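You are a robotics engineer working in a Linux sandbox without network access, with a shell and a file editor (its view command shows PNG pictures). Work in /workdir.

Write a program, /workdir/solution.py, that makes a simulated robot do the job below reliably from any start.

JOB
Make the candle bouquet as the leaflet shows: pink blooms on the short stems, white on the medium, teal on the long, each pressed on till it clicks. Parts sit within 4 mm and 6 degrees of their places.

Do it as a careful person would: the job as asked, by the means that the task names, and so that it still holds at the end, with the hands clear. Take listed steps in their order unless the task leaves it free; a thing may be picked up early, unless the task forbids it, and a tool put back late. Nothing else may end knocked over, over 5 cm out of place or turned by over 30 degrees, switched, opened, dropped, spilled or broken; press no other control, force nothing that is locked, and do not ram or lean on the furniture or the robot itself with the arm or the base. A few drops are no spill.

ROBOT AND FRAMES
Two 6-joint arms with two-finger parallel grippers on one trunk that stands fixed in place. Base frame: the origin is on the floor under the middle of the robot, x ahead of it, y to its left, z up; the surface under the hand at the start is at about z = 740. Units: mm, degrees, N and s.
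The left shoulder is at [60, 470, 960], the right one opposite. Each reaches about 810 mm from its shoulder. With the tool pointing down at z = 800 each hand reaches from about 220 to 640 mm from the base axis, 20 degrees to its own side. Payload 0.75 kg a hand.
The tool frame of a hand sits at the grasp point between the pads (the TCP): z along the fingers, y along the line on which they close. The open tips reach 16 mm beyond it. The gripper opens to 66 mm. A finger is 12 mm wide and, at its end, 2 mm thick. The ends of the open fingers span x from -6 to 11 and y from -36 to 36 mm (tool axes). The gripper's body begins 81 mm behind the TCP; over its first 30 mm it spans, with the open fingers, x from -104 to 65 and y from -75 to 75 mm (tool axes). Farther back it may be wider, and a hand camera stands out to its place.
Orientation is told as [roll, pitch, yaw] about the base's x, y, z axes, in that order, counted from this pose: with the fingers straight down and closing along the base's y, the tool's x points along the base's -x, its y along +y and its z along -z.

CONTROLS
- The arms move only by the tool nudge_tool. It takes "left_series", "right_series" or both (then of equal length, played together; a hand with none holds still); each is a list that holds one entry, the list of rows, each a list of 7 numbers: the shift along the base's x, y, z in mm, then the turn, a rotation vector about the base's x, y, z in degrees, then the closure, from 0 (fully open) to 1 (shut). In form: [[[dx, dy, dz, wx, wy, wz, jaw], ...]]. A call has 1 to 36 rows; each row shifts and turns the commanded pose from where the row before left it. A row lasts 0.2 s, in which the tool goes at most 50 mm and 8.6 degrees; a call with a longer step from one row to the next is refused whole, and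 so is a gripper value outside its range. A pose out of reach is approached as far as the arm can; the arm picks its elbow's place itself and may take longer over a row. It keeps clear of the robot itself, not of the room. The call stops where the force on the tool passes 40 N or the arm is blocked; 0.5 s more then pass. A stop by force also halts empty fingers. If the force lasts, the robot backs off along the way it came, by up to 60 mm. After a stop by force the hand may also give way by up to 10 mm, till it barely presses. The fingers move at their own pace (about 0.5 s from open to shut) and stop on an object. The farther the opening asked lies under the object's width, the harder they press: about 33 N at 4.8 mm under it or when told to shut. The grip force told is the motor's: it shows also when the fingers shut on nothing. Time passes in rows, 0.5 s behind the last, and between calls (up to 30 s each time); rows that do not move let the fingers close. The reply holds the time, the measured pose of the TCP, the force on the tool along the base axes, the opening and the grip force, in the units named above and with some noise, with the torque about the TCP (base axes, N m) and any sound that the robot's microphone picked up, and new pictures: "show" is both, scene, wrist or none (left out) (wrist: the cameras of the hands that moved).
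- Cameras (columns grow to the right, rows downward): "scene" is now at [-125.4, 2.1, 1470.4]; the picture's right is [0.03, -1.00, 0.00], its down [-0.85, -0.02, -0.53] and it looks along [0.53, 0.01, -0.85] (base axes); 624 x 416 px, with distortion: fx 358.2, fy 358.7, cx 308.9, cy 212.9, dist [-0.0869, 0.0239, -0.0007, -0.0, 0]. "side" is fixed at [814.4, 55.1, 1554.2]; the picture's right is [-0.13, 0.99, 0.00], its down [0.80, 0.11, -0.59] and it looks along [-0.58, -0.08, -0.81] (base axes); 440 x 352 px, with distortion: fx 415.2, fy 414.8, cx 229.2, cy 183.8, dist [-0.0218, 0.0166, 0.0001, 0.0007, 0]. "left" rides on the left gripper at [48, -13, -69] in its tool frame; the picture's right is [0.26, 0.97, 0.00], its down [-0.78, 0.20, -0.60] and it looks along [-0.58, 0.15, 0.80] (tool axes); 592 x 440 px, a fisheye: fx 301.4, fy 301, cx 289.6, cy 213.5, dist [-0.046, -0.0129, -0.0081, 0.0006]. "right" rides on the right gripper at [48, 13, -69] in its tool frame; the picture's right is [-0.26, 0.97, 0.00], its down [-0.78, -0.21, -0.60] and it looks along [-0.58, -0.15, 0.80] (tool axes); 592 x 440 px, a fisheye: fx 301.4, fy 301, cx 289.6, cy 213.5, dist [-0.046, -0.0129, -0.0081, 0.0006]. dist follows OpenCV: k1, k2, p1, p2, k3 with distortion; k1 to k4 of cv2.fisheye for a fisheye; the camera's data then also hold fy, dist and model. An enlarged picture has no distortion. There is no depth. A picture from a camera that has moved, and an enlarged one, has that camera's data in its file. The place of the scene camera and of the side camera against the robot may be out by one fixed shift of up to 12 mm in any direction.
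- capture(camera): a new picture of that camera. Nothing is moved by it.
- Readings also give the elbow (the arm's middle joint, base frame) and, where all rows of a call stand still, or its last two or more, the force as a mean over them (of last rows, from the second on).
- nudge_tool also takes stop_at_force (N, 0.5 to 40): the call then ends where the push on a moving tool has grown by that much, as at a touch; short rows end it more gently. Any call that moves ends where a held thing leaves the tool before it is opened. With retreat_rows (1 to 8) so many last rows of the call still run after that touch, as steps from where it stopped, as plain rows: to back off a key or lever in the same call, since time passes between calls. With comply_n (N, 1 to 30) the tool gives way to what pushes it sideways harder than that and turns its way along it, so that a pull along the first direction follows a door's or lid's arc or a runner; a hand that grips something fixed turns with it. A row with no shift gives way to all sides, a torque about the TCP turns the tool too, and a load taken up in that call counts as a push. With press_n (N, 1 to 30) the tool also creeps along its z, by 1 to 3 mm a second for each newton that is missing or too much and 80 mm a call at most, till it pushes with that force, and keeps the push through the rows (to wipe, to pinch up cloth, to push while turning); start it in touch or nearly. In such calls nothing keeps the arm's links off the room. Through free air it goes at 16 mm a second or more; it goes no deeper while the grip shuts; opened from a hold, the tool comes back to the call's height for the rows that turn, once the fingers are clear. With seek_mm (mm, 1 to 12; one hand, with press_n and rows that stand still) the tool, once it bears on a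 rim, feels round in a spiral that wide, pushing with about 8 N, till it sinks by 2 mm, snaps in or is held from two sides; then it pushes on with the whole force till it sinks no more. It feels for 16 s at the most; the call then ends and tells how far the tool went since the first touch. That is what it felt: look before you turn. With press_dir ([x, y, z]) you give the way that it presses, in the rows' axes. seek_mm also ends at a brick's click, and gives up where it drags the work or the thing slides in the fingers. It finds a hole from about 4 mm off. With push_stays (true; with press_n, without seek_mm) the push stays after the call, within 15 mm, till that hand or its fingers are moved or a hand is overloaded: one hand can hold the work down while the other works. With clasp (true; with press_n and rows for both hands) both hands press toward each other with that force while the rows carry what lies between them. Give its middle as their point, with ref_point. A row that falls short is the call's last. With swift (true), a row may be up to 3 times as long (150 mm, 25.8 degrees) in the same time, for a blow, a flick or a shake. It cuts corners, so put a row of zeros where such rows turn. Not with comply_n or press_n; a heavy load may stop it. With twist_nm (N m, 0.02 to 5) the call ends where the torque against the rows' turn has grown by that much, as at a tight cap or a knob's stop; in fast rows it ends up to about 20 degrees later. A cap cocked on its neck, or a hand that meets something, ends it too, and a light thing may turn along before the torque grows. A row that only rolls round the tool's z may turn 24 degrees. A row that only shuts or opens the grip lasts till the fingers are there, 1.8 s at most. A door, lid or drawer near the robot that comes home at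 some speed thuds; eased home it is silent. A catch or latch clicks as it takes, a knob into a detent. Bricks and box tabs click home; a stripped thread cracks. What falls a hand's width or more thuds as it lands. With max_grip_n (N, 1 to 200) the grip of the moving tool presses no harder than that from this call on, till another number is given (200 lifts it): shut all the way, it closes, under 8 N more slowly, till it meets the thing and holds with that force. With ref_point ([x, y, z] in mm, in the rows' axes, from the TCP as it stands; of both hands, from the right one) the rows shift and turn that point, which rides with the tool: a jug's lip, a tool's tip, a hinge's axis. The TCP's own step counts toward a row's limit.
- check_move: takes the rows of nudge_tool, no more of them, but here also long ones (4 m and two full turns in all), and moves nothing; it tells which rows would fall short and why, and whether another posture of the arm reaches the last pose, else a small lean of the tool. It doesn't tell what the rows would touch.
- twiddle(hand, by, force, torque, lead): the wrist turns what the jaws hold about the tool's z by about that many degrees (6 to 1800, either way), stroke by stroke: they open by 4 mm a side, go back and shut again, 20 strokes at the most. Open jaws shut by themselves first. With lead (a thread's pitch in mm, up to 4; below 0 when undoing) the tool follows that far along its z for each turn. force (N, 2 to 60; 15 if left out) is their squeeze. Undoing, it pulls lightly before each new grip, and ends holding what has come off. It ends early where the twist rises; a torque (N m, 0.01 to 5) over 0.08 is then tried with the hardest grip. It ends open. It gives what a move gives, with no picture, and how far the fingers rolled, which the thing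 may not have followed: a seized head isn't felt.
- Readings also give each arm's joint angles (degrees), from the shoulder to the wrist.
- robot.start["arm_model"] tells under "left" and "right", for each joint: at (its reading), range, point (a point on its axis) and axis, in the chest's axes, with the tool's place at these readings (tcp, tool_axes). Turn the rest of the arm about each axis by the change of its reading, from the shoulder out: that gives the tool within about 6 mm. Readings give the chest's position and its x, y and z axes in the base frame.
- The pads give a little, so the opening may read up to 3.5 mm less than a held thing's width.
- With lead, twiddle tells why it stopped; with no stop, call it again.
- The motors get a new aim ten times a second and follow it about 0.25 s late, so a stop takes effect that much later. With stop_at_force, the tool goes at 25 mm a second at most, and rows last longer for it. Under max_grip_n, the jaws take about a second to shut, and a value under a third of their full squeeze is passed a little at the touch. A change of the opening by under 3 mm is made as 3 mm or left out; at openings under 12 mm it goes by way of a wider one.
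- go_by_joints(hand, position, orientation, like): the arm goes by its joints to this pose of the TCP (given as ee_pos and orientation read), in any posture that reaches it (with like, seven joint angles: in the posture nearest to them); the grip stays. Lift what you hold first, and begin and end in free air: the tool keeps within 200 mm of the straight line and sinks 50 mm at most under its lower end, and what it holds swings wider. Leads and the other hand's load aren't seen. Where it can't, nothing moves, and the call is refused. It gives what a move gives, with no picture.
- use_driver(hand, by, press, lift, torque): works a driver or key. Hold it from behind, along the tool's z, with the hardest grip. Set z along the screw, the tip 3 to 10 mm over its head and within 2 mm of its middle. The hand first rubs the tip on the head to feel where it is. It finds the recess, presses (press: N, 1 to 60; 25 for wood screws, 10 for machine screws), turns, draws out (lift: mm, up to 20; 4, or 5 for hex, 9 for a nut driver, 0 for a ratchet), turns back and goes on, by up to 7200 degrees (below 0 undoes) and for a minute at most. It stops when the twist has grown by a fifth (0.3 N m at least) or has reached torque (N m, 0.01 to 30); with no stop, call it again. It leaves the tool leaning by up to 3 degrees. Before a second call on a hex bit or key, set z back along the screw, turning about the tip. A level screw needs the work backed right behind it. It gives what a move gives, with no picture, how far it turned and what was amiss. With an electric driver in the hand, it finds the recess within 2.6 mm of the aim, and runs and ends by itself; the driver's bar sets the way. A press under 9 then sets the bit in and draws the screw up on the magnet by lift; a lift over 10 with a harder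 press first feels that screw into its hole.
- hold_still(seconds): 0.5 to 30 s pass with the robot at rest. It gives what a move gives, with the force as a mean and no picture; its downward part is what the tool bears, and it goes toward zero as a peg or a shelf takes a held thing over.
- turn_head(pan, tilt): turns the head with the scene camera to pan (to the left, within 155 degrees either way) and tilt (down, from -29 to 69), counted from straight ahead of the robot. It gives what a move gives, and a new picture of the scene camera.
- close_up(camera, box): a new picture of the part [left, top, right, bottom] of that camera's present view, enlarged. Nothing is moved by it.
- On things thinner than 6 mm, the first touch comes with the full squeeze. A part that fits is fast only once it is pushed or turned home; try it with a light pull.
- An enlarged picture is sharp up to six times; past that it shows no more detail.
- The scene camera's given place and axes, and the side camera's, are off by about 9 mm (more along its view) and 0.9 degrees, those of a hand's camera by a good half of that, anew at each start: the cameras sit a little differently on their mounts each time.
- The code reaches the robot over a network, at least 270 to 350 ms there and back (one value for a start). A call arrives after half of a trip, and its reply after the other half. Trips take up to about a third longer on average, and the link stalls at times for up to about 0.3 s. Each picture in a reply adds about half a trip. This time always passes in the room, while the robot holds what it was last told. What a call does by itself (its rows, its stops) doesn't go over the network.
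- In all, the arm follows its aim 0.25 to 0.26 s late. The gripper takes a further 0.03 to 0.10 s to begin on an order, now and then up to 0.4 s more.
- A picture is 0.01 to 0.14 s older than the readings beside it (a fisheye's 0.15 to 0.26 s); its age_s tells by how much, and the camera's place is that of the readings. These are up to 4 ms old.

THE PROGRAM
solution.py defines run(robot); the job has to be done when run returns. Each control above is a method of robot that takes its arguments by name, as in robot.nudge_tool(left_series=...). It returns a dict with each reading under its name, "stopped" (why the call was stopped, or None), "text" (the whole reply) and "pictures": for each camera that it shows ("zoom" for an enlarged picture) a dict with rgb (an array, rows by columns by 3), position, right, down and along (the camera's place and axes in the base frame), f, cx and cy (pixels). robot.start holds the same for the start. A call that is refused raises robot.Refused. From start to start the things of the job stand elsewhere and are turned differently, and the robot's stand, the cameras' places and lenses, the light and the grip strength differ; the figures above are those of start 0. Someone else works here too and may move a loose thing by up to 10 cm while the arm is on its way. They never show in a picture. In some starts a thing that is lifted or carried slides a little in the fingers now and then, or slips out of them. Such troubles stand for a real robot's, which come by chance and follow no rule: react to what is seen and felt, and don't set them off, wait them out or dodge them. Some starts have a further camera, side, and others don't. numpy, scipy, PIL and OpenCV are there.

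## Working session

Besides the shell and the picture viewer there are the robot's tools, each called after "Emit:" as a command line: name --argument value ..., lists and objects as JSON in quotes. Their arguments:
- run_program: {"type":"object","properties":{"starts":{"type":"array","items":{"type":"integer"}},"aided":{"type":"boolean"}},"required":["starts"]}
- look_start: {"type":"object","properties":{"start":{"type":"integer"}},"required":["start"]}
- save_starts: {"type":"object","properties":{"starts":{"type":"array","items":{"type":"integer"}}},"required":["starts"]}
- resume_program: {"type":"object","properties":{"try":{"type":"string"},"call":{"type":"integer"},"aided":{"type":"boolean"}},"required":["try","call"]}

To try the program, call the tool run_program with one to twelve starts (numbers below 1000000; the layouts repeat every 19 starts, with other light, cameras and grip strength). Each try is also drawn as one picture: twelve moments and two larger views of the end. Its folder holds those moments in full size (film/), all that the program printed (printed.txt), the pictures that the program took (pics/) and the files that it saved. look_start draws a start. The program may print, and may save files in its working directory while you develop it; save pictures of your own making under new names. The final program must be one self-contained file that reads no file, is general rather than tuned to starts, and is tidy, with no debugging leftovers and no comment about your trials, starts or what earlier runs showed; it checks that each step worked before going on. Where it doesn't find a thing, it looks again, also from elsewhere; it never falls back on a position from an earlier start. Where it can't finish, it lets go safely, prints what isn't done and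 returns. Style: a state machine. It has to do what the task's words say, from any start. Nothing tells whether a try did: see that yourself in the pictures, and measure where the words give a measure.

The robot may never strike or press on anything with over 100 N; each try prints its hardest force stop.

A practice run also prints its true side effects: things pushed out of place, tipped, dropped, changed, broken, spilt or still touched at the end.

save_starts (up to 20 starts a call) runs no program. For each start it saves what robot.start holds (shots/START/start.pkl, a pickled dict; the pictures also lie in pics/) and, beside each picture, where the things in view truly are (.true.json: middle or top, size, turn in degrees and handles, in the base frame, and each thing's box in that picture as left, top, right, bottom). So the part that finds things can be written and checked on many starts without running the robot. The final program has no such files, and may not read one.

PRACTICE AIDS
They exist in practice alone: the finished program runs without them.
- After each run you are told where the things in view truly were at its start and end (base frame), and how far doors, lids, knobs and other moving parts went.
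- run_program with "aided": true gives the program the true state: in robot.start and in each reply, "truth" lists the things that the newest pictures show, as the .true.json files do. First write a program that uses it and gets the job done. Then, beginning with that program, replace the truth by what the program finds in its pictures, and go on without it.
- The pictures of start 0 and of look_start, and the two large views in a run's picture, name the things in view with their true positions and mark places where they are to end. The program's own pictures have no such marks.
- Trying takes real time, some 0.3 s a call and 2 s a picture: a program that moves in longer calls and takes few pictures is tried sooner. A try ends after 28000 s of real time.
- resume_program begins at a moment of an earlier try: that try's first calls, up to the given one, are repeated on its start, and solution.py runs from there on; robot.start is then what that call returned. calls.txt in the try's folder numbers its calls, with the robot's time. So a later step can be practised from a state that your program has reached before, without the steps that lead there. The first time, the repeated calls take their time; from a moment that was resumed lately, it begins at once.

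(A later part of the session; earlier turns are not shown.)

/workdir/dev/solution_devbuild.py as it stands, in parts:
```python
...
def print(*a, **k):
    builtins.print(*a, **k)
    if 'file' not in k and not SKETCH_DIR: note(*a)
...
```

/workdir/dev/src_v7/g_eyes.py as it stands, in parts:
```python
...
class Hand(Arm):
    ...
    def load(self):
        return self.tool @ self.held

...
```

```bash
cd /workdir && cat dev/trk.py; python3 dev/trk.py runs/031_start59 left long 392 462 | cut -c1-220
```

```text
"""trk.py RUNDIR hand word a b: hand pose and the true place of the nearest thing in the tool frame"""
import sys,pickle,numpy as np
from scipy.spatial.transform import Rotation
np.set_printoptions(precision=1,suppress=True,linewidth=200)
R,p=np.eye(3),np.zeros(3)
L=pickle.load(open(sys.argv[1]+'/log.pkl','rb')); h=sys.argv[2]
for i in range(int(sys.argv[4]),int(sys.argv[5])):
    n,kw,r=L[i]
    if isinstance(r,str): print(i,n,r); continue
    s=''
    if h+'_ee_pos' in r:
        R=Rotation.from_euler('xyz',r[h+'_orientation'],degrees=True).as_matrix()@np.diag([-1,1,-1.]); p=np.array(r[h+'_ee_pos'])
        s=f"{p} {r[h+'_orientation']} w{r[h+'_grip_width']} F{r[h+'_force']}"
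    c=[(R.T@(np.array(t['centre'])-p),t) for t in r.get('truth') or [] if sys.argv[3] in t['name']]
    if c:
        v,t=min(c,key=lambda x:np.linalg.norm(x[0])); s+=f" | {t['name'][:8]} {t['centre']} tilt {t['tilt']} in tool {v}"
    print(i,n[:6],[k[:5]+str(len(kw[k][0])) for k in kw if 'series' in k],r.get('time_s'),s,r.get('heard',''))
392 nudge_ ['left_17'] 716.9 [511.2 199.6 922.7] [-5.9, -35.1, -44.6] w66.0 F[-4.8, 2.4, 0.3] | long ste [541.0, 164.0, 822.0] tilt 3 in tool [ 20.1   6.8 108.8] 
393 captur [] None  | long ste [541.0, 164.0, 822.0] tilt 3 in tool [ 20.1   6.8 108.8] 
394 nudge_ ['left_2'] 720.7 [512.6 199.7 923.1] [-5.7, -35.3, -44.6] w26.2 F[-5.9, 2.5, 0.0] | long ste [541.0, 164.0, 822.0] tilt 3 in tool [ 21.5   5.3 108.7] 
395 nudge_ ['left_5'] 722.6 [529.7 193.2 876.5] [-8.7, -39.8, -42.7] w26.2 F[-4.8, 2.9, 2.4] | long ste [541.0, 164.0, 822.0] tilt 3 in tool [13.3 -4.6 61.3] 
396 nudge_ ['left_3'] 724.1 [532.9 192.  878.4] [-8.6, -39.9, -42.9] w26.2 F[-5.7, 2.1, 0.9] | long ste [541.0, 164.0, 822.0] tilt 3 in tool [17.  -6.  60.9] 
397 close_ [] None  | long ste [541.0, 164.0, 822.0] tilt 3 in tool [17.  -6.  60.9] 
398 nudge_ ['left_6'] 726.9 [549.3 170.8 865.9] [-8.8, -38.9, -42.8] w26.2 F[-6.4, 1.9, 0.5] | long ste [541.0, 164.0, 822.0] tilt 3 in tool [28.7 -5.4 34.5] 
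399 close_ [] None  | long ste [541.0, 164.0, 822.0] tilt 3 in tool [28.7 -5.4 34.5] 
400 nudge_ ['left_3'] 729.0 [548.1 166.2 869.1] [-9.3, -38.1, -42.4] w26.2 F[1.6, -0.4, -3.8] | long ste [541.0, 164.0, 822.0] tilt 3 in tool [32.  -0.7 35.3] 
401 nudge_ ['left_3'] 730.5 [547.  166.1 869. ] [-9.0, -38.3, -42.9] w26.2 F[8.5, -2.8, -2.6] | long ste [541.0, 164.0, 822.0] tilt 3 in tool [31.5 -0.1 35.5] 
402 close_ [] None  | long ste [541.0, 164.0, 822.0] tilt 3 in tool [31.5 -0.1 35.5] 
403 nudge_ ['left_2'] 733.5 [546.2 165.8 868.9] [-8.9, -38.3, -43.1] w5.5 F[6.6, -2.9, -0.2] | long ste [541.0, 164.0, 822.0] tilt 3 in tool [31.1  0.6 35.5] 
404 nudge_ ['left_4'] 735.2 [541.9 166.  870.1] [-7.8, -36.0, -45.7] w5.8 F[13.6, -7.3, -16.2] | long ste [539.0, 163.0, 822.0] tilt 3 in tool [28.2  1.2 39.2] 
405 nudge_ ['left_7'] 737.1 [540.8 167.4 874.7] [-8.5, -33.7, -45.3] w6.5 F[-0.7, -1.0, -1.8] | long ste [539.0, 163.0, 823.0] tilt 3 in tool [27.1  2.2 44.2] 
406 nudge_ ['left_1'] 738.2 [540.9 167.5 874.7] [-8.4, -33.7, -45.3] w6.5 F[-0.8, 0.4, 0.2] | long ste [539.0, 164.0, 823.0] tilt 3 in tool [27.7  2.6 43.7] 
407 nudge_ ['right1'] 739.4 [541.  167.6 874.7] [-8.4, -33.8, -45.3] w6.5 F[-0.8, 0.7, 0.5] | long ste [539.0, 164.0, 823.0] tilt 3 in tool [27.8  2.5 43.7] 
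408 nudge_ ['left_19'] 741.4 [510.5 198.8 911.2] [-11.0, -28.3, -42.3] w0.0 F[-3.1, 0.4, -0.6] | long ste [537.0, 158.0, 822.0] tilt 3 in tool [  0.9   7.1 101.4] 
409 nudge_ ['left_1'] 742.4 [510.5 198.8 911.2] [-11.0, -28.3, -42.3] w0.0 F[-3.2, 1.1, 0.3] | long ste [537.0, 158.0, 822.0] tilt 3 in tool [  0.9   7.1 101.4] 
410 nudge_ ['right1'] 743.5 [510.5 198.8 911.2] [-11.0, -28.3, -42.3] w0.0 F[-3.0, 2.2, -0.3] | long ste [537.0, 158.0, 822.0] tilt 3 in tool [  0.9   7.1 101.4] 
411 nudge_ ['left_16'] 747.5 [ 300.6  399.8 1057.2] [0.2, -0.7, -20.4] w0.0 F[4.0, -2.3, 1.1] | long ste [537.0, 158.0, 822.0] tilt 3 in tool [-303.  -145.1  238.4] 
412 close_ [] None  | long ste [537.0, 158.0, 822.0] tilt 3 in tool [-303.  -145.1  238.4] 
413 close_ [] None  | long ste [537.0, 158.0, 822.0] tilt 3 in tool [-303.  -145.1  238.4] 
414 close_ [] None  | long ste [537.0, 158.0, 822.0] tilt 3 in tool [-303.  -145.1  238.4] 
415 captur [] None  | long ste [537.0, 158.0, 822.0] tilt 3 in tool [-303.  -145.1  238.4] 
416 close_ [] None  | long ste [537.0, 158.0, 822.0] tilt 3 in tool [-303.  -145.1  238.4] 
417 close_ [] None  | long ste [537.0, 158.0, 822.0] tilt 3 in tool [-303.  -145.1  238.4] 
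418 nudge_ ['left_2'] 754.2 [ 299.4  400.6 1057.1] [0.2, -0.3, -20.2] w65.8 F[2.6, -0.5, 0.4] | long ste [537.0, 158.0, 822.0] tilt 3 in tool [-305.5 -146.5  236.2] 
419 nudge_ ['left_16'] 758.3 [500.2 178.8 920. ] [-7.8, -38.2, -13.3] w65.8 F[-4.7, 3.5, 1.8] | long ste [537.0, 158.0, 822.0] tilt 3 in tool [ 28.7   2.2 102.8] 
420 captur [] None  | long ste [537.0, 158.0, 822.0] tilt 3 in tool [ 28.7   2.2 102.8] 
421 nudge_ ['left_2'] 762.1 [500.9 177.1 920.4] [-8.2, -38.3, -13.2] w26.0 F[-5.3, 2.8, -0.4] | long ste [537.0, 158.0, 822.0] tilt 3 in tool [ 30.    4.3 102.1] 
422 nudge_ ['left_4'] 763.8 [514.2 172.2 875.1] [-2.4, -38.6, -16.6] w26.0 F[-4.2, 3.9, 1.5] | long ste [537.0, 158.0, 822.0] tilt 3 in tool [12.9 -4.7 57.9] 
423 nudge_ ['left_3'] 765.3 [512.6 166.9 876.4] [-2.7, -38.8, -16.6] w26.0 F[-5.1, 5.2, 1.0] | long ste [537.0, 158.0, 822.0] tilt 3 in tool [13.9  1.2 58.6] 
424 close_ [] None  | long ste [537.0, 158.0, 822.0] tilt 3 in tool [13.9  1.2 58.6] 
425 nudge_ ['left_6'] 768.0 [537.9 161.4 864.8] [-2.1, -37.0, -16.9] w26.0 F[-5.7, 4.5, 0.3] | long ste [537.0, 158.0, 822.0] tilt 3 in tool [25.7 -2.3 34.4] 
426 close_ [] None  | long ste [537.0, 158.0, 822.0] tilt 3 in tool [25.7 -2.3 34.4] 
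427 nudge_ ['left_3'] 770.2 [539.2 159.9 867.7] [-1.9, -37.1, -17.3] w26.0 F[-5.6, 4.1, 1.2] | long ste [537.0, 158.0, 822.0] tilt 3 in tool [28.8 -1.3 35.6] 
428 close_ [] None  | long ste [537.0, 158.0, 822.0] tilt 3 in tool [28.8 -1.3 35.6] 
429 nudge_ ['left_2'] 772.9 [538.8 158.6 868. ] [-1.8, -37.2, -17.3] w6.0 F[-5.2, 5.1, 1.0] | long ste [537.0, 158.0, 822.0] tilt 3 in tool [29.   0.  35.7] 
430 nudge_ ['left_4'] 774.5 [535.3 162.7 869. ] [-1.9, -34.0, -15.6] w6.2 F[13.6, -8.4, -23.8] | long ste [536.0, 160.0, 822.0] tilt 3 in tool [25.1 -1.1 39.8] 
431 nudge_ ['left_7'] 776.4 [534.1 162.4 871.5] [-1.6, -32.5, -16.4] w6.5 F[3.0, -1.9, -2.4] | long ste [536.0, 159.0, 823.0] tilt 4 in tool [23.7 -1.5 42.5] 
432 nudge_ ['left_1'] 777.5 [534.2 162.3 871.5] [-1.6, -32.5, -16.4] w6.5 F[2.7, -3.0, -1.3] | long ste [536.0, 159.0, 823.0] tilt 4 in tool [23.8 -1.5 42.4] 
433 nudge_ ['right1'] 778.5 [534.2 162.3 871.5] [-1.6, -32.6, -16.3] w6.5 F[3.3, -2.3, -0.4] | long ste [536.0, 159.0, 823.0] tilt 4 in tool [23.9 -1.5 42.3] 
434 nudge_ ['left_19'] 780.6 [514.6 218.7 910.9] [2.7, -26.4, -16.9] w0.0 F[-2.4, 1.4, -1.1] | long ste [538.0, 158.0, 822.0] tilt 3 in tool [  3.7 -55.8  94.9] 
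435 nudge_ ['left_1'] 781.7 [514.6 218.7 910.9] [2.7, -26.4, -16.9] w0.0 F[-2.2, 2.2, -1.2] | long ste [538.0, 158.0, 822.0] tilt 3 in tool [  3.7 -55.8  94.9] 
436 nudge_ ['right1'] 782.8 [514.6 218.7 910.9] [2.7, -26.4, -16.9] w0.0 F[-2.5, 2.1, -0.5] | long ste [538.0, 158.0, 822.0] tilt 3 in tool [  3.7 -55.8  94.9] 
437 nudge_ ['left_16'] 787.0 [ 302.2  397.5 1056.3] [-0.4, -0.5, -19.9] w0.0 F[4.5, -1.7, 1.4] | long ste [538.0, 158.0, 822.0] tilt 3 in tool [-301.2 -143.3  237.9] 
438 close_ [] None  | long ste [538.0, 158.0, 822.0] tilt 3 in tool [-301.2 -143.3  237.9] 
439 close_ [] None  | long ste [538.0, 158.0, 822.0] tilt 3 in tool [-301.2 -143.3  237.9] 
440 close_ [] None  | long ste [538.0, 158.0, 822.0] tilt 3 in tool [-301.2 -143.3  237.9] 
441 captur [] None  | long ste [538.0, 158.0, 822.0] tilt 3 in tool [-301.2 -143.3  237.9] 
442 close_ [] None  | long ste [538.0, 158.0, 822.0] tilt 3 in tool [-301.2 -143.3  237.9] 
443 close_ [] None  | long ste [538.0, 158.0, 822.0] tilt 3 in tool [-301.2 -143.3  237.9] 
444 nudge_ ['left_2'] 793.7 [ 301.4  398.1 1055.8] [-0.3, -0.4, -19.9] w66.0 F[5.1, -1.3, 2.1] | long ste [538.0, 158.0, 822.0] tilt 3 in tool [-302.6 -144.   236.7] 
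445 nudge_ ['left_19'] 798.4 [531.  212.3 919.4] [-3.5, -36.7, -71.1] w66.0 F[-7.1, 2.3, 0.9] | long ste [538.0, 158.0, 822.0] tilt 3 in tool [ 15.2  -4.2 110.6] 
446 captur [] None  | long ste [538.0, 158.0, 822.0] tilt 3 in tool [ 15.2  -4.2 110.6] 
447 nudge_ ['left_3'] 801.2 [530.2 200.9 932. ] [-2.2, -39.4, -72.1] w66.0 F[9.1, -2.0, -2.1] | long ste [538.0, 158.0, 822.0] tilt 3 in tool [ 36.4  -1.4 112.6] 
448 close_ [] None  | long ste [538.0, 158.0, 822.0] tilt 3 in tool [ 36.4  -1.4 112.6] 
449 nudge_ ['left_2'] 804.3 [529.7 200.5 931.9] [-2.1, -39.7, -72.2] w26.2 F[6.4, -1.9, -1.5] | long ste [538.0, 158.0, 822.0] tilt 3 in tool [ 37.1  -1.  112.1] 
450 nudge_ ['left_5'] 806.1 [533.9 182.3 879.9] [-2.3, -39.6, -71.6] w26.2 F[-6.5, 2.4, 1.2] | long ste [538.0, 158.0, 822.0] tilt 3 in tool [18.1 -1.4 60.2] 
451 close_ [] None  | long ste [538.0, 158.0, 822.0] tilt 3 in tool [18.1 -1.4 60.2] 
452 nudge_ ['left_7'] 809.0 [544.3 157.  868.8] [-2.2, -39.1, -71.6] w26.2 F[-4.9, 2.2, 1.6] | long ste [538.0, 158.0, 822.0] tilt 3 in tool [31.8 -4.3 34.7] 
453 nudge_ ['left_3'] 810.5 [543.6 156.4 869.2] [-1.9, -38.9, -72.3] w26.2 F[0.9, -0.3, -4.5] | long ste [538.0, 158.0, 822.0] tilt 3 in tool [32.2 -3.7 34.8] 
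454 close_ [] None  | long ste [538.0, 158.0, 822.0] tilt 3 in tool [32.2 -3.7 34.8] 
455 nudge_ ['left_3'] 812.7 [541.1 154.6 870.2] [-2.0, -37.4, -72.1] w26.2 F[0.3, -0.6, -3.7] | long ste [538.0, 158.0, 822.0] tilt 3 in tool [32.6 -0.7 35.8] 
456 close_ [] None  | long ste [538.0, 158.0, 822.0] tilt 3 in tool [32.6 -0.7 35.8] 
457 nudge_ ['left_2'] 815.9 [541.1 153.6 871.7] [-2.1, -37.4, -72.0] w6.0 F[3.4, -2.0, 0.1] | long ste [539.0, 157.0, 822.0] tilt 3 in tool [33.3  0.4 37.1] 
458 nudge_ ['left_4'] 817.6 [541.3 153.  900.2] [-2.1, -37.6, -71.9] w6.0 F[1.1, -1.1, -4.3] | long ste [539.0, 157.0, 850.0] tilt 3 in tool [34.2  0.4 37. ] 
459 nudge_ ['left_5'] 819.5 [542.3 153.6 932. ] [-2.0, -37.4, -72.0] w6.0 F[1.3, 0.4, -4.8] | long ste [541.0, 157.0, 882.0] tilt 3 in tool [33.3  1.1 37.5] 
460 nudge_ ['left_15'] 823.4 [ 432.7  -35.7 1096.9] [-0.1, -49.1, -50.0] w6.0 F[2.1, -1.0, -2.8] | long ste [438.0, -40.0, 1049.0] tilt 12 in tool [31.8  1.4 36.4] 
461 nudge_ ['left_4'] 825.1 [ 428.4  -33.1 1047.2] [-1.9, -49.3, -48.4] w6.0 F[5.2, -9.5, 0.3] | long ste [433.0, -38.0, 999.0] tilt 11 in tool [32.2  1.4 36.5] 
```

```bash
cd /workdir && cat > dev/hist.py <<'E'
"""hist.py RUNDIR word: changes of the true place of things over a try"""
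import sys,pickle,numpy as np
L=pickle.load(open(sys.argv[1]+'/log.pkl','rb')); last=None
for i,(n,kw,r) in enumerate(L):
    if isinstance(r,str): continue
    c=[(t['centre'],t['tilt']) for t in r.get('truth') or [] if sys.argv[2] in t['name']]
    if c and c!=last:
        print(i,n,r.get('time_s'),c,r.get('left_ee_pos'),r.get('left_orientation'),r.get('left_grip_width')); last=c
E
python3 dev/hist.py runs/031_start59 "long ste" | head -20 | cut -c1-200; python3 dev/hist.py runs/030_start59 "long ste" | head -8 | cut -c1-200; cat src/f_plan.py
```

```text
0 start 0.0 [([542.0, 159.0, 822.0], 1)] [323.1, 143.2, 1044.2] [0.7, 0.5, -0.2] 66.0
153 nudge_tool 306.7 [([541.0, 164.0, 822.0], 4)] [557.3, 9.7, 765.8] [-5.5, -42.9, -75.2] 57.0
162 nudge_tool 318.7 [([540.0, 164.0, 822.0], 3)] [556.4, 6.8, 766.8] [-6.4, -43.6, -74.9] 57.0
163 nudge_tool 320.2 [([541.0, 164.0, 822.0], 3)] [558.2, 6.7, 767.6] [-6.1, -43.8, -75.0] 57.0
404 nudge_tool 735.2 [([539.0, 163.0, 822.0], 3)] [541.9, 166.0, 870.1] [-7.8, -36.0, -45.7] 5.8
405 nudge_tool 737.1 [([539.0, 163.0, 823.0], 3)] [540.8, 167.4, 874.7] [-8.5, -33.7, -45.3] 6.5
406 nudge_tool 738.2 [([539.0, 164.0, 823.0], 3)] [540.9, 167.5, 874.7] [-8.4, -33.7, -45.3] 6.5
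408 nudge_tool 741.4 [([537.0, 158.0, 822.0], 3)] [510.5, 198.8, 911.2] [-11.0, -28.3, -42.3] 0.0
430 nudge_tool 774.5 [([536.0, 160.0, 822.0], 3)] [535.3, 162.7, 869.0] [-1.9, -34.0, -15.6] 6.2
431 nudge_tool 776.4 [([536.0, 159.0, 823.0], 4)] [534.1, 162.4, 871.5] [-1.6, -32.5, -16.4] 6.5
434 nudge_tool 780.6 [([538.0, 158.0, 822.0], 3)] [514.6, 218.7, 910.9] [2.7, -26.4, -16.9] 0.0
457 nudge_tool 815.9 [([539.0, 157.0, 822.0], 3)] [541.1, 153.6, 871.7] [-2.1, -37.4, -72.0] 6.0
458 nudge_tool 817.6 [([539.0, 157.0, 850.0], 3)] [541.3, 153.0, 900.2] [-2.1, -37.6, -71.9] 6.0
459 nudge_tool 819.5 [([541.0, 157.0, 882.0], 3)] [542.3, 153.6, 932.0] [-2.0, -37.4, -72.0] 6.0
460 nudge_tool 823.4 [([438.0, -40.0, 1049.0], 12)] [432.7, -35.7, 1096.9] [-0.1, -49.1, -50.0] 6.0
461 nudge_tool 825.1 [([433.0, -38.0, 999.0], 11)] [428.4, -33.1, 1047.2] [-1.9, -49.3, -48.4] 6.0
466 nudge_tool 835.8 [([435.0, -54.0, 941.0], 6)] [434.8, -50.8, 989.7] [-6.3, -44.0, -45.7] 6.0
467 nudge_tool 837.4 [([436.0, -55.0, 947.0], 6)] [435.8, -52.0, 995.0] [-6.2, -44.0, -45.9] 6.0
468 close_up None [([436.0, -55.0, 946.0], 6)] None None None
470 nudge_tool 841.0 [([441.0, -58.0, 905.0], 2)] [442.7, -57.0, 953.0] [-6.3, -40.6, -46.0] 6.0
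0 start 0.0 [([542.0, 159.0, 822.0], 1)] [323.1, 143.2, 1044.2] [0.7, 0.5, -0.2] 66.0
411 nudge_tool 757.6 [([542.0, 159.0, 822.0], 2)] [547.7, 158.1, 869.4] [-5.8, -36.1, -44.2] 5.8
412 nudge_tool 759.4 [([542.0, 159.0, 852.0], 1)] [547.3, 157.7, 899.7] [-5.9, -36.4, -44.3] 5.8
413 nudge_tool 761.1 [([544.0, 160.0, 882.0], 1)] [548.9, 158.2, 929.2] [-5.7, -36.1, -44.3] 5.8
414 nudge_tool 764.8 [([435.0, -43.0, 1047.0], 11)] [431.6, -37.8, 1093.5] [-5.9, -47.8, -45.8] 5.8
415 nudge_tool 766.5 [([432.0, -39.0, 1000.0], 12)] [429.6, -32.5, 1047.6] [-6.5, -48.7, -45.1] 5.8
420 nudge_tool 777.2 [([435.0, -52.0, 944.0], 6)] [435.4, -48.9, 990.7] [-6.5, -43.1, -45.2] 5.8
421 nudge_tool 778.6 [([437.0, -54.0, 946.0], 6)] [436.9, -50.8, 993.3] [-5.8, -43.2, -46.0] 5.8

# ---------------------------------------------------------------- what is where, and how to get at it

PLATFORM = Solid(Pose([-130, 0, 633]), (314, 900, 214))  # the robot's own, with the margin that the arms keep
TABLE_TOP = Solid(Pose([500, 0, TABLE_Z - 100]), (1000, 1500, 100))
STEM_GRIP = {kind: length - 34.0 for kind, length in STEM_LENGTH.items()}
BLOOM_GRIP, BLOOM_OPENING, STEM_OPENING, STEM_RELEASE = 21.0, 57.0, 26.0, 18.0
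STEM_TILTS, BLOOM_TILTS = np.arange(30.0, 71.0, 5.0), np.arange(20.0, 51.0, 5.0)
SHIFT_TILTS = np.r_[-45.0:-9.0:5.0, 0.0:56.0:5.0]
SINK_DEPTHS = (34.0, 25.0, 16.0)
HOVER = 7.0
CAMERA_AXIS = {hand: unit(np.array([-48.0, 13.0 * SIDE[hand], 69.0])) for hand in HANDS}
CAMERA_DISTANCE = 85.0
NO_WAY = 1000.0


class Table:
    """What is known of the things on the table."""

    def __init__(self):
        self.planter = self.leaflet = self.rack = None
        self.racked = dict(enumerate(RACK_ORDER))
        self.loose = {}
        self.planted, self.crowned = {}, set()
        self.failed = []

    def slot(self, index):
        return self.rack([index * RACK_PITCH, 0, 0])

    def stem_foot(self, hole):
        return self.planter(HOLES[hole] - HOLE_DEPTH * UP)

    def seat(self, hole):
        """Where the bloom's socket ends up on the stem in this hole."""
        return self.stem_foot(hole) + (STEM_LENGTH[self.planted[hole]] - PEG_LENGTH) * UP

    def free_holes(self):
        return [hole for hole in range(len(HOLES)) if hole not in self.planted]

    def has(self, part, hole):
        return hole in (self.planted if part in STEM_LENGTH else self.crowned)

    def spare(self, part):
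        """How many parts of this kind are neither in the rack nor on the planter."""
        if part in STEM_LENGTH:
            return RACK_ORDER.count(part) - [*self.racked.values(), *self.planted.values()].count(part)
        return [BLOOM_FOR[kind] for kind in RACK_ORDER].count(part) - [BLOOM_FOR[self.planted[hole]] for hole in self.crowned].count(part)

    def hides(self, point, eye, margin=0.0, but=None):
        """Whether the bouquet or a fixture stands in the line of sight."""
        return any(solid.hides(point, eye, margin) for solid in self.fixtures()[1:] + self.bouquet(but))

    def note_blooms(self, view):
        """Takes in the blooms that a picture shows on the table, and keeps those known in places that it doesn't show."""

        def unseen(foot, margin):
            return self.hides(foot + DISC_HEIGHT * UP, view.cam.p, margin) or not view.shows(view.project(foot + DISC_HEIGHT * UP), margin)

        def printed(foot):
            behind, aside, _ = self.leaflet.inv()(foot)
            return behind > -15 and abs(aside) < LEAFLET_HALF

        blooms = [(colour, foot) for colour, foot in find_blooms(view) if not unseen(foot, 0) and not (self.leaflet and printed(foot))]
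        blooms += [(colour, foot) for colour, foot in self.loose.values()
                   if unseen(foot, 14) and all(np.linalg.norm(foot - other) > BLOOM_RADIUS for _, other in blooms)]
        self.loose = {index: (colour, foot) for index, (colour, foot) in enumerate(blooms)
                      if [other for other, _ in blooms[:index]].count(colour) < self.spare(colour)}

    def highest(self):
        """The height of the bouquet so far."""
        return max([self.planter.p[2]] + [self.seat(hole)[2] + (WICK_HEIGHT if hole in self.crowned else PEG_LENGTH) for hole in self.planted])

    def sources(self, part):
        """Name and foot of each part of this kind that waits to be used."""
        if part in STEM_LENGTH:
            return {("slot", index): self.slot(index) for index, kind in self.racked.items() if kind == part}
        return {("loose", index): foot for index, (colour, foot) in self.loose.items() if colour == part}

    def bouquet(self, but=None):
        solids = [Solid(self.planter.shifted(-PLANTER_HEIGHT / 2 * UP), (PLANTER_HALF, PLANTER_HALF, PLANTER_HEIGHT / 2))]
        solids += [column(self.stem_foot(hole), STEM_LENGTH[kind], 6) for hole, kind in self.planted.items() if ("hole", hole) != but]
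        return solids + [solid for hole in self.crowned if ("hole", hole) != but for solid in bloom_solids(self.seat(hole))]

    def fixtures(self):
        solids = [PLATFORM]
        if self.rack:
            solids.append(Solid(self.rack @ Pose([2 * RACK_PITCH, 0, RACK_HEIGHT / 2 - RACK_FLOOR]), (2 * RACK_PITCH + 28, 18, RACK_HEIGHT / 2)))
        if self.leaflet:
            face = self.leaflet @ Pose(R=rot([0, LEAFLET_LEAN, 0])) @ Pose([5, 0, LEAFLET_HEIGHT / 2])
            solids.append(Solid(face, (5, LEAFLET_HALF, LEAFLET_HEIGHT / 2)))
        return solids

    def solids(self, but=None):
        solids = [TABLE_TOP] + self.fixtures() + (self.bouquet(but) if self.planter else [])
        solids += [column(self.slot(index), STEM_LENGTH[kind], 6) for index, kind in self.racked.items() if self.rack and ("slot", index) != but]
        return solids + [solid for index, (_, foot) in self.loose.items() if ("loose", index) != but for solid in bloom_solids(foot)]

    def take(self, source):
        (self.racked if source[0] == "slot" else self.loose).pop(source[1], None)

    def put(self, part, hole):
        if part in STEM_LENGTH:
            self.planted[hole] = part
        else:
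            self.crowned.add(hole)


def grip_height(part):
    return STEM_GRIP.get(part, BLOOM_GRIP)


class Approach:
    """Stations of a part's foot and of the hand that goes with it, as (mm back, mm up, lean, wanted clearance).

    The first and the last lie in free air. At the first the fingers may be opened wider, to see past them.
    """

    def __init__(self, part, foot, stations, opening, but=None, first_opening=None):
        self.height, self.foot, self.stations, self.but = grip_height(part), foot, np.array(stations, float), but
        self.opening, self.first_opening = opening, first_opening or opening

    def tool(self, stations, azimuth, tilt, foot=None):
        """The tool's pose at some stations, for one attitude or many. With a tilt below 0 the camera is on the far side."""
        back, up, lean = stations[..., 0], stations[..., 1], np.radians(stations[..., 2])
        back, up = back + self.height * np.sin(lean), up + self.height * np.cos(lean)
        R = attitude(azimuth + 180 * (tilt < 0), tilt + stations[..., 2])
        point = (self.foot if foot is None else foot) - back[..., None] * heading(azimuth) + up[..., None] * UP
        return Pose(np.broadcast_to(point, R.shape[:-1]), R)

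    def rate(self, hand, table, tilts, eye=None):
        """The lowest cost and its azimuth for each tilt; eye wants to see below the fingers."""
        turns = np.r_[-90.0:-41.0:7.5, -40.0:41.0:5.0, 45.0:91.0:7.5]
        azimuths = azimuth_of(self.foot - SHOULDER[hand]) + turns
        path = np.vstack([self.stations[:1]] + [np.linspace(a, b, int(np.ceil(np.hypot(*(b - a)[:2]) / 22)) + 1)[1:]
                                                for a, b in zip(self.stations, self.stations[1:])])
        poses = self.tool(path, azimuths[:, None], tilts[:, None, None])
        q = inverse(hand, poses)
        spare, wrist = spare_reach(hand, poses).min(axis=-1), np.nan_to_num(q[..., 4]).min(axis=-1)
        usable = reaches(hand, poses).all(axis=-1)
        cost = np.where(usable, 3 * ramp(spare, 35, 0) ** 2 + 3 * ramp(wrist, 27, 10) ** 2 + ramp(q[..., 1].max(axis=-1), 64, 69) + 0.5 * (turns / 60) ** 2, NO_WAY)
        for name, visit in table.failed:
            if name == hand and np.linalg.norm(visit.approach.foot - self.foot) < 15:
                cost += 0.7 + 2.5 * ramp(np.abs(wrap(azimuths - visit.azimuth)), 25, 0) * ramp(np.abs(tilts - visit.tilt), 25, 0)[:, None]
        if self.but and self.but[0] == "slot" and len(table.racked) > 1:
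            cost += 3 * ramp(np.abs(wrap(azimuths - azimuth_of(table.rack.R[:, 0]), 180)), 35, 15)  # along the row, stems hide each other
        if usable.any():
            spheres = np.array([hand_spheres(hand, self.first_opening)] + [hand_spheres(hand, self.opening)] * (len(path) - 1))
            centres, radii = swept_spheres(hand, spheres, Pose(poses.p[usable], poses.R[usable]), q[usable])
            for solid in table.solids(self.but):
                if solid.distance(self.foot) < 380:
                    gap = (solid.distance(centres) - radii).min(axis=-1)
                    lack = np.maximum(0.45 * path[:, 3] - 3 - gap, 0).max(axis=-1)
                    cost[usable] += 4 * (ramp(gap / path[:, 3], 1, 0) ** 2).max(axis=-1) + 3 * lack + NO_WAY * (lack > 7)
            if eye is not None:
                toward = centres[:, np.abs(path[:, 1] - HOVER).argmin(), None] - (self.foot + np.linspace(5, 50, 4)[:, None, None] * UP)
                cost[usable] += 3 * (np.linalg.norm(np.cross(toward, unit(eye - self.foot)), axis=-1) < radii + 4).any(axis=-1).mean(axis=-1)
        return cost.min(axis=1), azimuths[cost.argmin(axis=1)]


def pick_approach(part, source, foot):
    if part in STEM_LENGTH:
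        return Approach(part, foot, [(50, 65, 0, 30), (26, 14, 0, 14), (0, 0, 0, 12), (0, 60, 0, 12)], STEM_OPENING, source, FULL_OPENING)
    return Approach(part, foot, [(20, 65, 0, 30), (0, 25, 0, 12), (0, 0, 0, 10), (0, 60, 0, 12)], BLOOM_OPENING, source, FULL_OPENING)


def stem_lean(height):
    """A stem comes down leaning back a little, which leaves the arm more reach."""
    return 0.1 * max(height - HOVER, 0)


def place_approaches(table, part, hole):
    if part not in STEM_LENGTH:
        stations = [(10, PEG_LENGTH + 42, 0, 28), (0, PEG_LENGTH + 14, 0, 14), (0, 0, 0, 10), (12, 30, 0, 12), (20, 55, 0, 14)]
        return [Approach(part, table.seat(hole), stations, BLOOM_OPENING, ("hole", hole))]
    entry = max(table.highest() - table.planter.p[2] + 20, 45)
    return [Approach(part, table.planter(HOLES[hole]),
                     [(0, entry, stem_lean(entry), 28), (0, HOVER, 0, 14), (0, -depth, 0, 10), (24, 16 - depth, 0, 10), (50, 40, 0, 14)],
                     STEM_RELEASE, ("hole", hole)) for depth in SINK_DEPTHS]


class Visit:
    """An approach with the attitude chosen for it."""

    def __init__(self, approach, azimuth, tilt):
        self.approach, self.azimuth, self.tilt = approach, azimuth, tilt

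    def tool(self, station, foot=None):
        return self.approach.tool(self.approach.stations[station], self.azimuth, self.tilt, foot)


class Move:
    """How one hand takes a part and puts it down in a hole, on a stem, or (with no hole) on the table."""

    def __init__(self, cost, hand, part, source, hole, pick, place):
        self.cost, self.hand, self.part, self.source, self.hole, self.pick, self.place = cost, hand, part, source, hole, pick, place


def cheapest_move(table, part, hole, sources, places, eye=None):
    """The hand leans by the same tilt at both ends, so the part stays upright."""
    tilts, best_tilt = (STEM_TILTS, 38) if part in STEM_LENGTH else (SHIFT_TILTS if hole is None else BLOOM_TILTS, 30)
    best = None
    for hand in HANDS:
        picks = [(source, pick_approach(part, source, foot)) for source, foot in sources.items()]
        picks = [(source, pick, *pick.rate(hand, table, tilts)) for source, pick in picks]
        picks = [entry for entry in picks if entry[2].min() < NO_WAY]
        for rank, place in enumerate(places if picks else ()):
            placing, place_azimuths = place.rate(hand, table, tilts, eye)
            placing += (rank if hole is not None else 0.1 * rank) + ((np.abs(tilts) - best_tilt) / 20) ** 2 + (tilts < 0)
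            for source, pick, picking, pick_azimuths in picks:
                i = np.argmin(picking + placing)
                if picking[i] + placing[i] < (best.cost if best else NO_WAY):
                    best = Move(picking[i] + placing[i], hand, part, source, hole,
                                Visit(pick, pick_azimuths[i], tilts[i]), Visit(place, place_azimuths[i], tilts[i]))
    return best


def plan_move(table, part, hole, eye):
    return cheapest_move(table, part, hole, table.sources(part), place_approaches(table, part, hole), eye if part in STEM_LENGTH else None)


def plan_placing(table, move, eye):
    """A new way for the part in the hand to its hole, with the tilt at which it was taken; None if there is none."""
    best, best_cost = None, NO_WAY
    for rank, place in enumerate(place_approaches(table, move.part, move.hole)):
        (cost,), (azimuth,) = place.rate(move.hand, table, np.array([move.pick.tilt]), eye if move.part in STEM_LENGTH else None)
        if cost + rank < best_cost:
            best, best_cost = Visit(place, azimuth, move.pick.tilt), cost + rank
    return best


def plan_steps(table, steps, eye):
    """For what is left of these steps: each part with its move (None where there is no way) and the table before it."""
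    plan = []
    for part, holes in steps:
        options = []
        for order in itertools.permutations([hole for hole in holes if not table.has(part, hole)]):
            state, entries = table, []
            for hole in order:
                move = plan_move(state, part, hole, eye)
                entries.append((part, move, state))
                state = copy.deepcopy(state)
                if move:
                    state.take(move.source)
                state.put(part, hole)
            options.append((plan_cost(entries) + bool(entries and not entries[0][1]), entries, state))
        _, entries, table = min(options, key=lambda option: option[0])
        plan += entries
    return plan


def plan_cost(plan):
    return sum(move.cost if move else NO_WAY for _, move, _ in plan)


def leaflet_steps(diagonal):
    """Part and holes of each step; the short stems take this diagonal of the planter."""
    crossing = [hole for hole in (1, 2, 3, 4) if hole not in diagonal]
    return [("short", diagonal), ("pink", diagonal), ("medium", crossing), ("white", crossing), ("long", [0]), ("teal", [0])]


def plan_shift(table, source):
    """A move of a bloom to a free place on the table from which it is easy to take on to the planter."""
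    part, foot = table.loose[source[1]]
    spots = table_grid(20.0, TABLE_Z).reshape(-1, 3)
    room = np.min([solid.distance(spots + 20 * UP) for solid in table.solids(source)[1:]], axis=0)
    far = np.array([np.linalg.norm((spots - SHOULDER[hand])[:, :2], axis=1) for hand in HANDS])
    awkward = ramp(room, 110, 40) * 3 + ramp(far.max(axis=0), 520, 700) * 2 + np.linalg.norm(spots - table.planter.p, axis=1) / 300
    awkward[(room < 55) | (spots[:, 0] < 250) | (spots[:, 0] > table.planter.p[0] + 30) | (np.abs(spots[:, 1] - table.planter.p[1]) > 230)] = NO_WAY
    awkward[np.linalg.norm(spots - foot, axis=1) < 50] = NO_WAY
    stations = [(10, 60, 0, 30), (0, 14, 0, 14), (0, 0, 0, 10), (0, 18, 0, 10), (20, 60, 0, 14)]
    places = [Approach(part, spots[i], stations, BLOOM_OPENING, source) for i in np.argsort(awkward)[:24:3] if awkward[i] < NO_WAY]
    return cheapest_move(table, part, None, {source: foot}, places)


def plan_watch(hand, solids, targets, other_eyes, tried, margin):
    """A tool pose from which the hand's camera sees the targets across the other eyes' lines of sight; None if there is none."""
    turns, tilts, distances = (a.ravel() for a in np.meshgrid(np.arange(-80.0, 81.0, 8.0), [0.0, 8.0, 16.0, 24.0, 32.0], [230.0, 270.0, 320.0]))
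    R = attitude(azimuth_of(targets[0] - SHOULDER[hand]) + turns, tilts)
    sight = R @ CAMERA_AXIS[hand]
    eyes = targets[0] + 20 * UP - distances[:, None] * sight
    usable = reaches(hand, Pose(eyes + CAMERA_DISTANCE * sight, R))
    if not usable.any():
        return None
    eyes, sight, poses = eyes[usable], sight[usable], Pose((eyes + CAMERA_DISTANCE * sight)[usable], R[usable])
    q = inverse(hand, poses)
    cost = 2 * ramp(spare_reach(hand, poses), 30, 0) ** 2 + ramp(q[:, 4], 25, 10) + ((tilts[usable] - 16) / 20) ** 2 + distances[usable] / 150
    centres, radii = swept_spheres(hand, hand_spheres(hand, FULL_OPENING), poses, q)
    hidden = np.zeros((len(eyes), len(targets)), bool)
    for solid in solids:
        gap = (solid.distance(centres) - radii).min(axis=-1)
        cost += 3 * ramp(gap, 2 * margin, margin) ** 2 + NO_WAY * (gap < margin)
        hidden |= solid.hides(np.broadcast_to(targets, hidden.shape + (3,)), eyes[:, None, None], 3.0)
    cost += 8 * hidden.mean(axis=1)
    for eye in tried:
        cost += 5 * ramp(np.linalg.norm(eyes - eye, axis=1), 90, 0)
    for eye in other_eyes:
        other = unit(targets[0] - eye)
        cost += 6 * (unit(sight[:, :2]) @ unit(other[:2])) ** 2
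    toward = centres[:, None] - targets[:, None]
    for eye in other_eyes[:1]:
        cost += 6 * (np.linalg.norm(np.cross(toward, unit(eye - targets[0])), axis=-1) < radii + 10).any(axis=-1).mean(axis=-1)
    return Pose(poses.p[cost.argmin()], poses.R[cost.argmin()]) if cost.min() < NO_WAY else None


def lifted(hand, q, height):
    """Joint angles that raise the hand, drawn toward the shoulder as far as the arm's length needs it."""
    pose = forward(hand, q).shifted(height * UP)
    inward = unit((SHOULDER[hand] - wrist_of(pose)) * [1, 1, 0])
    for back in range(0, 200, 10):
        if spare_reach(hand, pose.shifted(back * inward)) > 10 and reaches(hand, pose.shifted(back * inward)):
            return inverse(hand, pose.shifted(back * inward))
    return q


def plan_route(hand, start, goal, spheres, solids, margin=35.0):
    """Joint angles to swing through, so that the arm and its load keep clear of the solids on the way from start to goal."""
    best, best_lack = None, np.inf
    for lifts in sorted(itertools.product((0, 50, 110, 180), repeat=2), key=sum):
        stops = [lifted(hand, q, lift) for q, lift in zip((start, goal), lifts) if lift] + [goal]
        q = np.vstack([np.linspace(a, b, int(np.abs(b - a).max() / 1.5) + 3) for a, b in zip([start] + stops, stops)])
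        poses = [forward(hand, waypoint) for waypoint in q]
        poses = Pose([pose.p for pose in poses], [pose.R for pose in poses])
        centres, radii = swept_spheres(hand, spheres, poses, q)
        gone = np.r_[0, np.cumsum(np.linalg.norm(np.diff(poses.p, axis=0), axis=1))]
        gaps = np.array([(solid.distance(centres) - radii).min(axis=-1) for solid in solids])
        wanted = np.minimum(margin, np.minimum(gaps[:, :1] + 0.15 * gone, gaps[:, -1:] + 0.15 * (gone[-1] - gone)) - 4)
        lack = (wanted - gaps).max()
        if lack < best_lack:
            best, best_lack = stops, lack
        if lack <= 0:
            break
    if best_lack > 0.55 * margin:
        raise Trouble(f"the {hand} arm has no free way")
    return best
```

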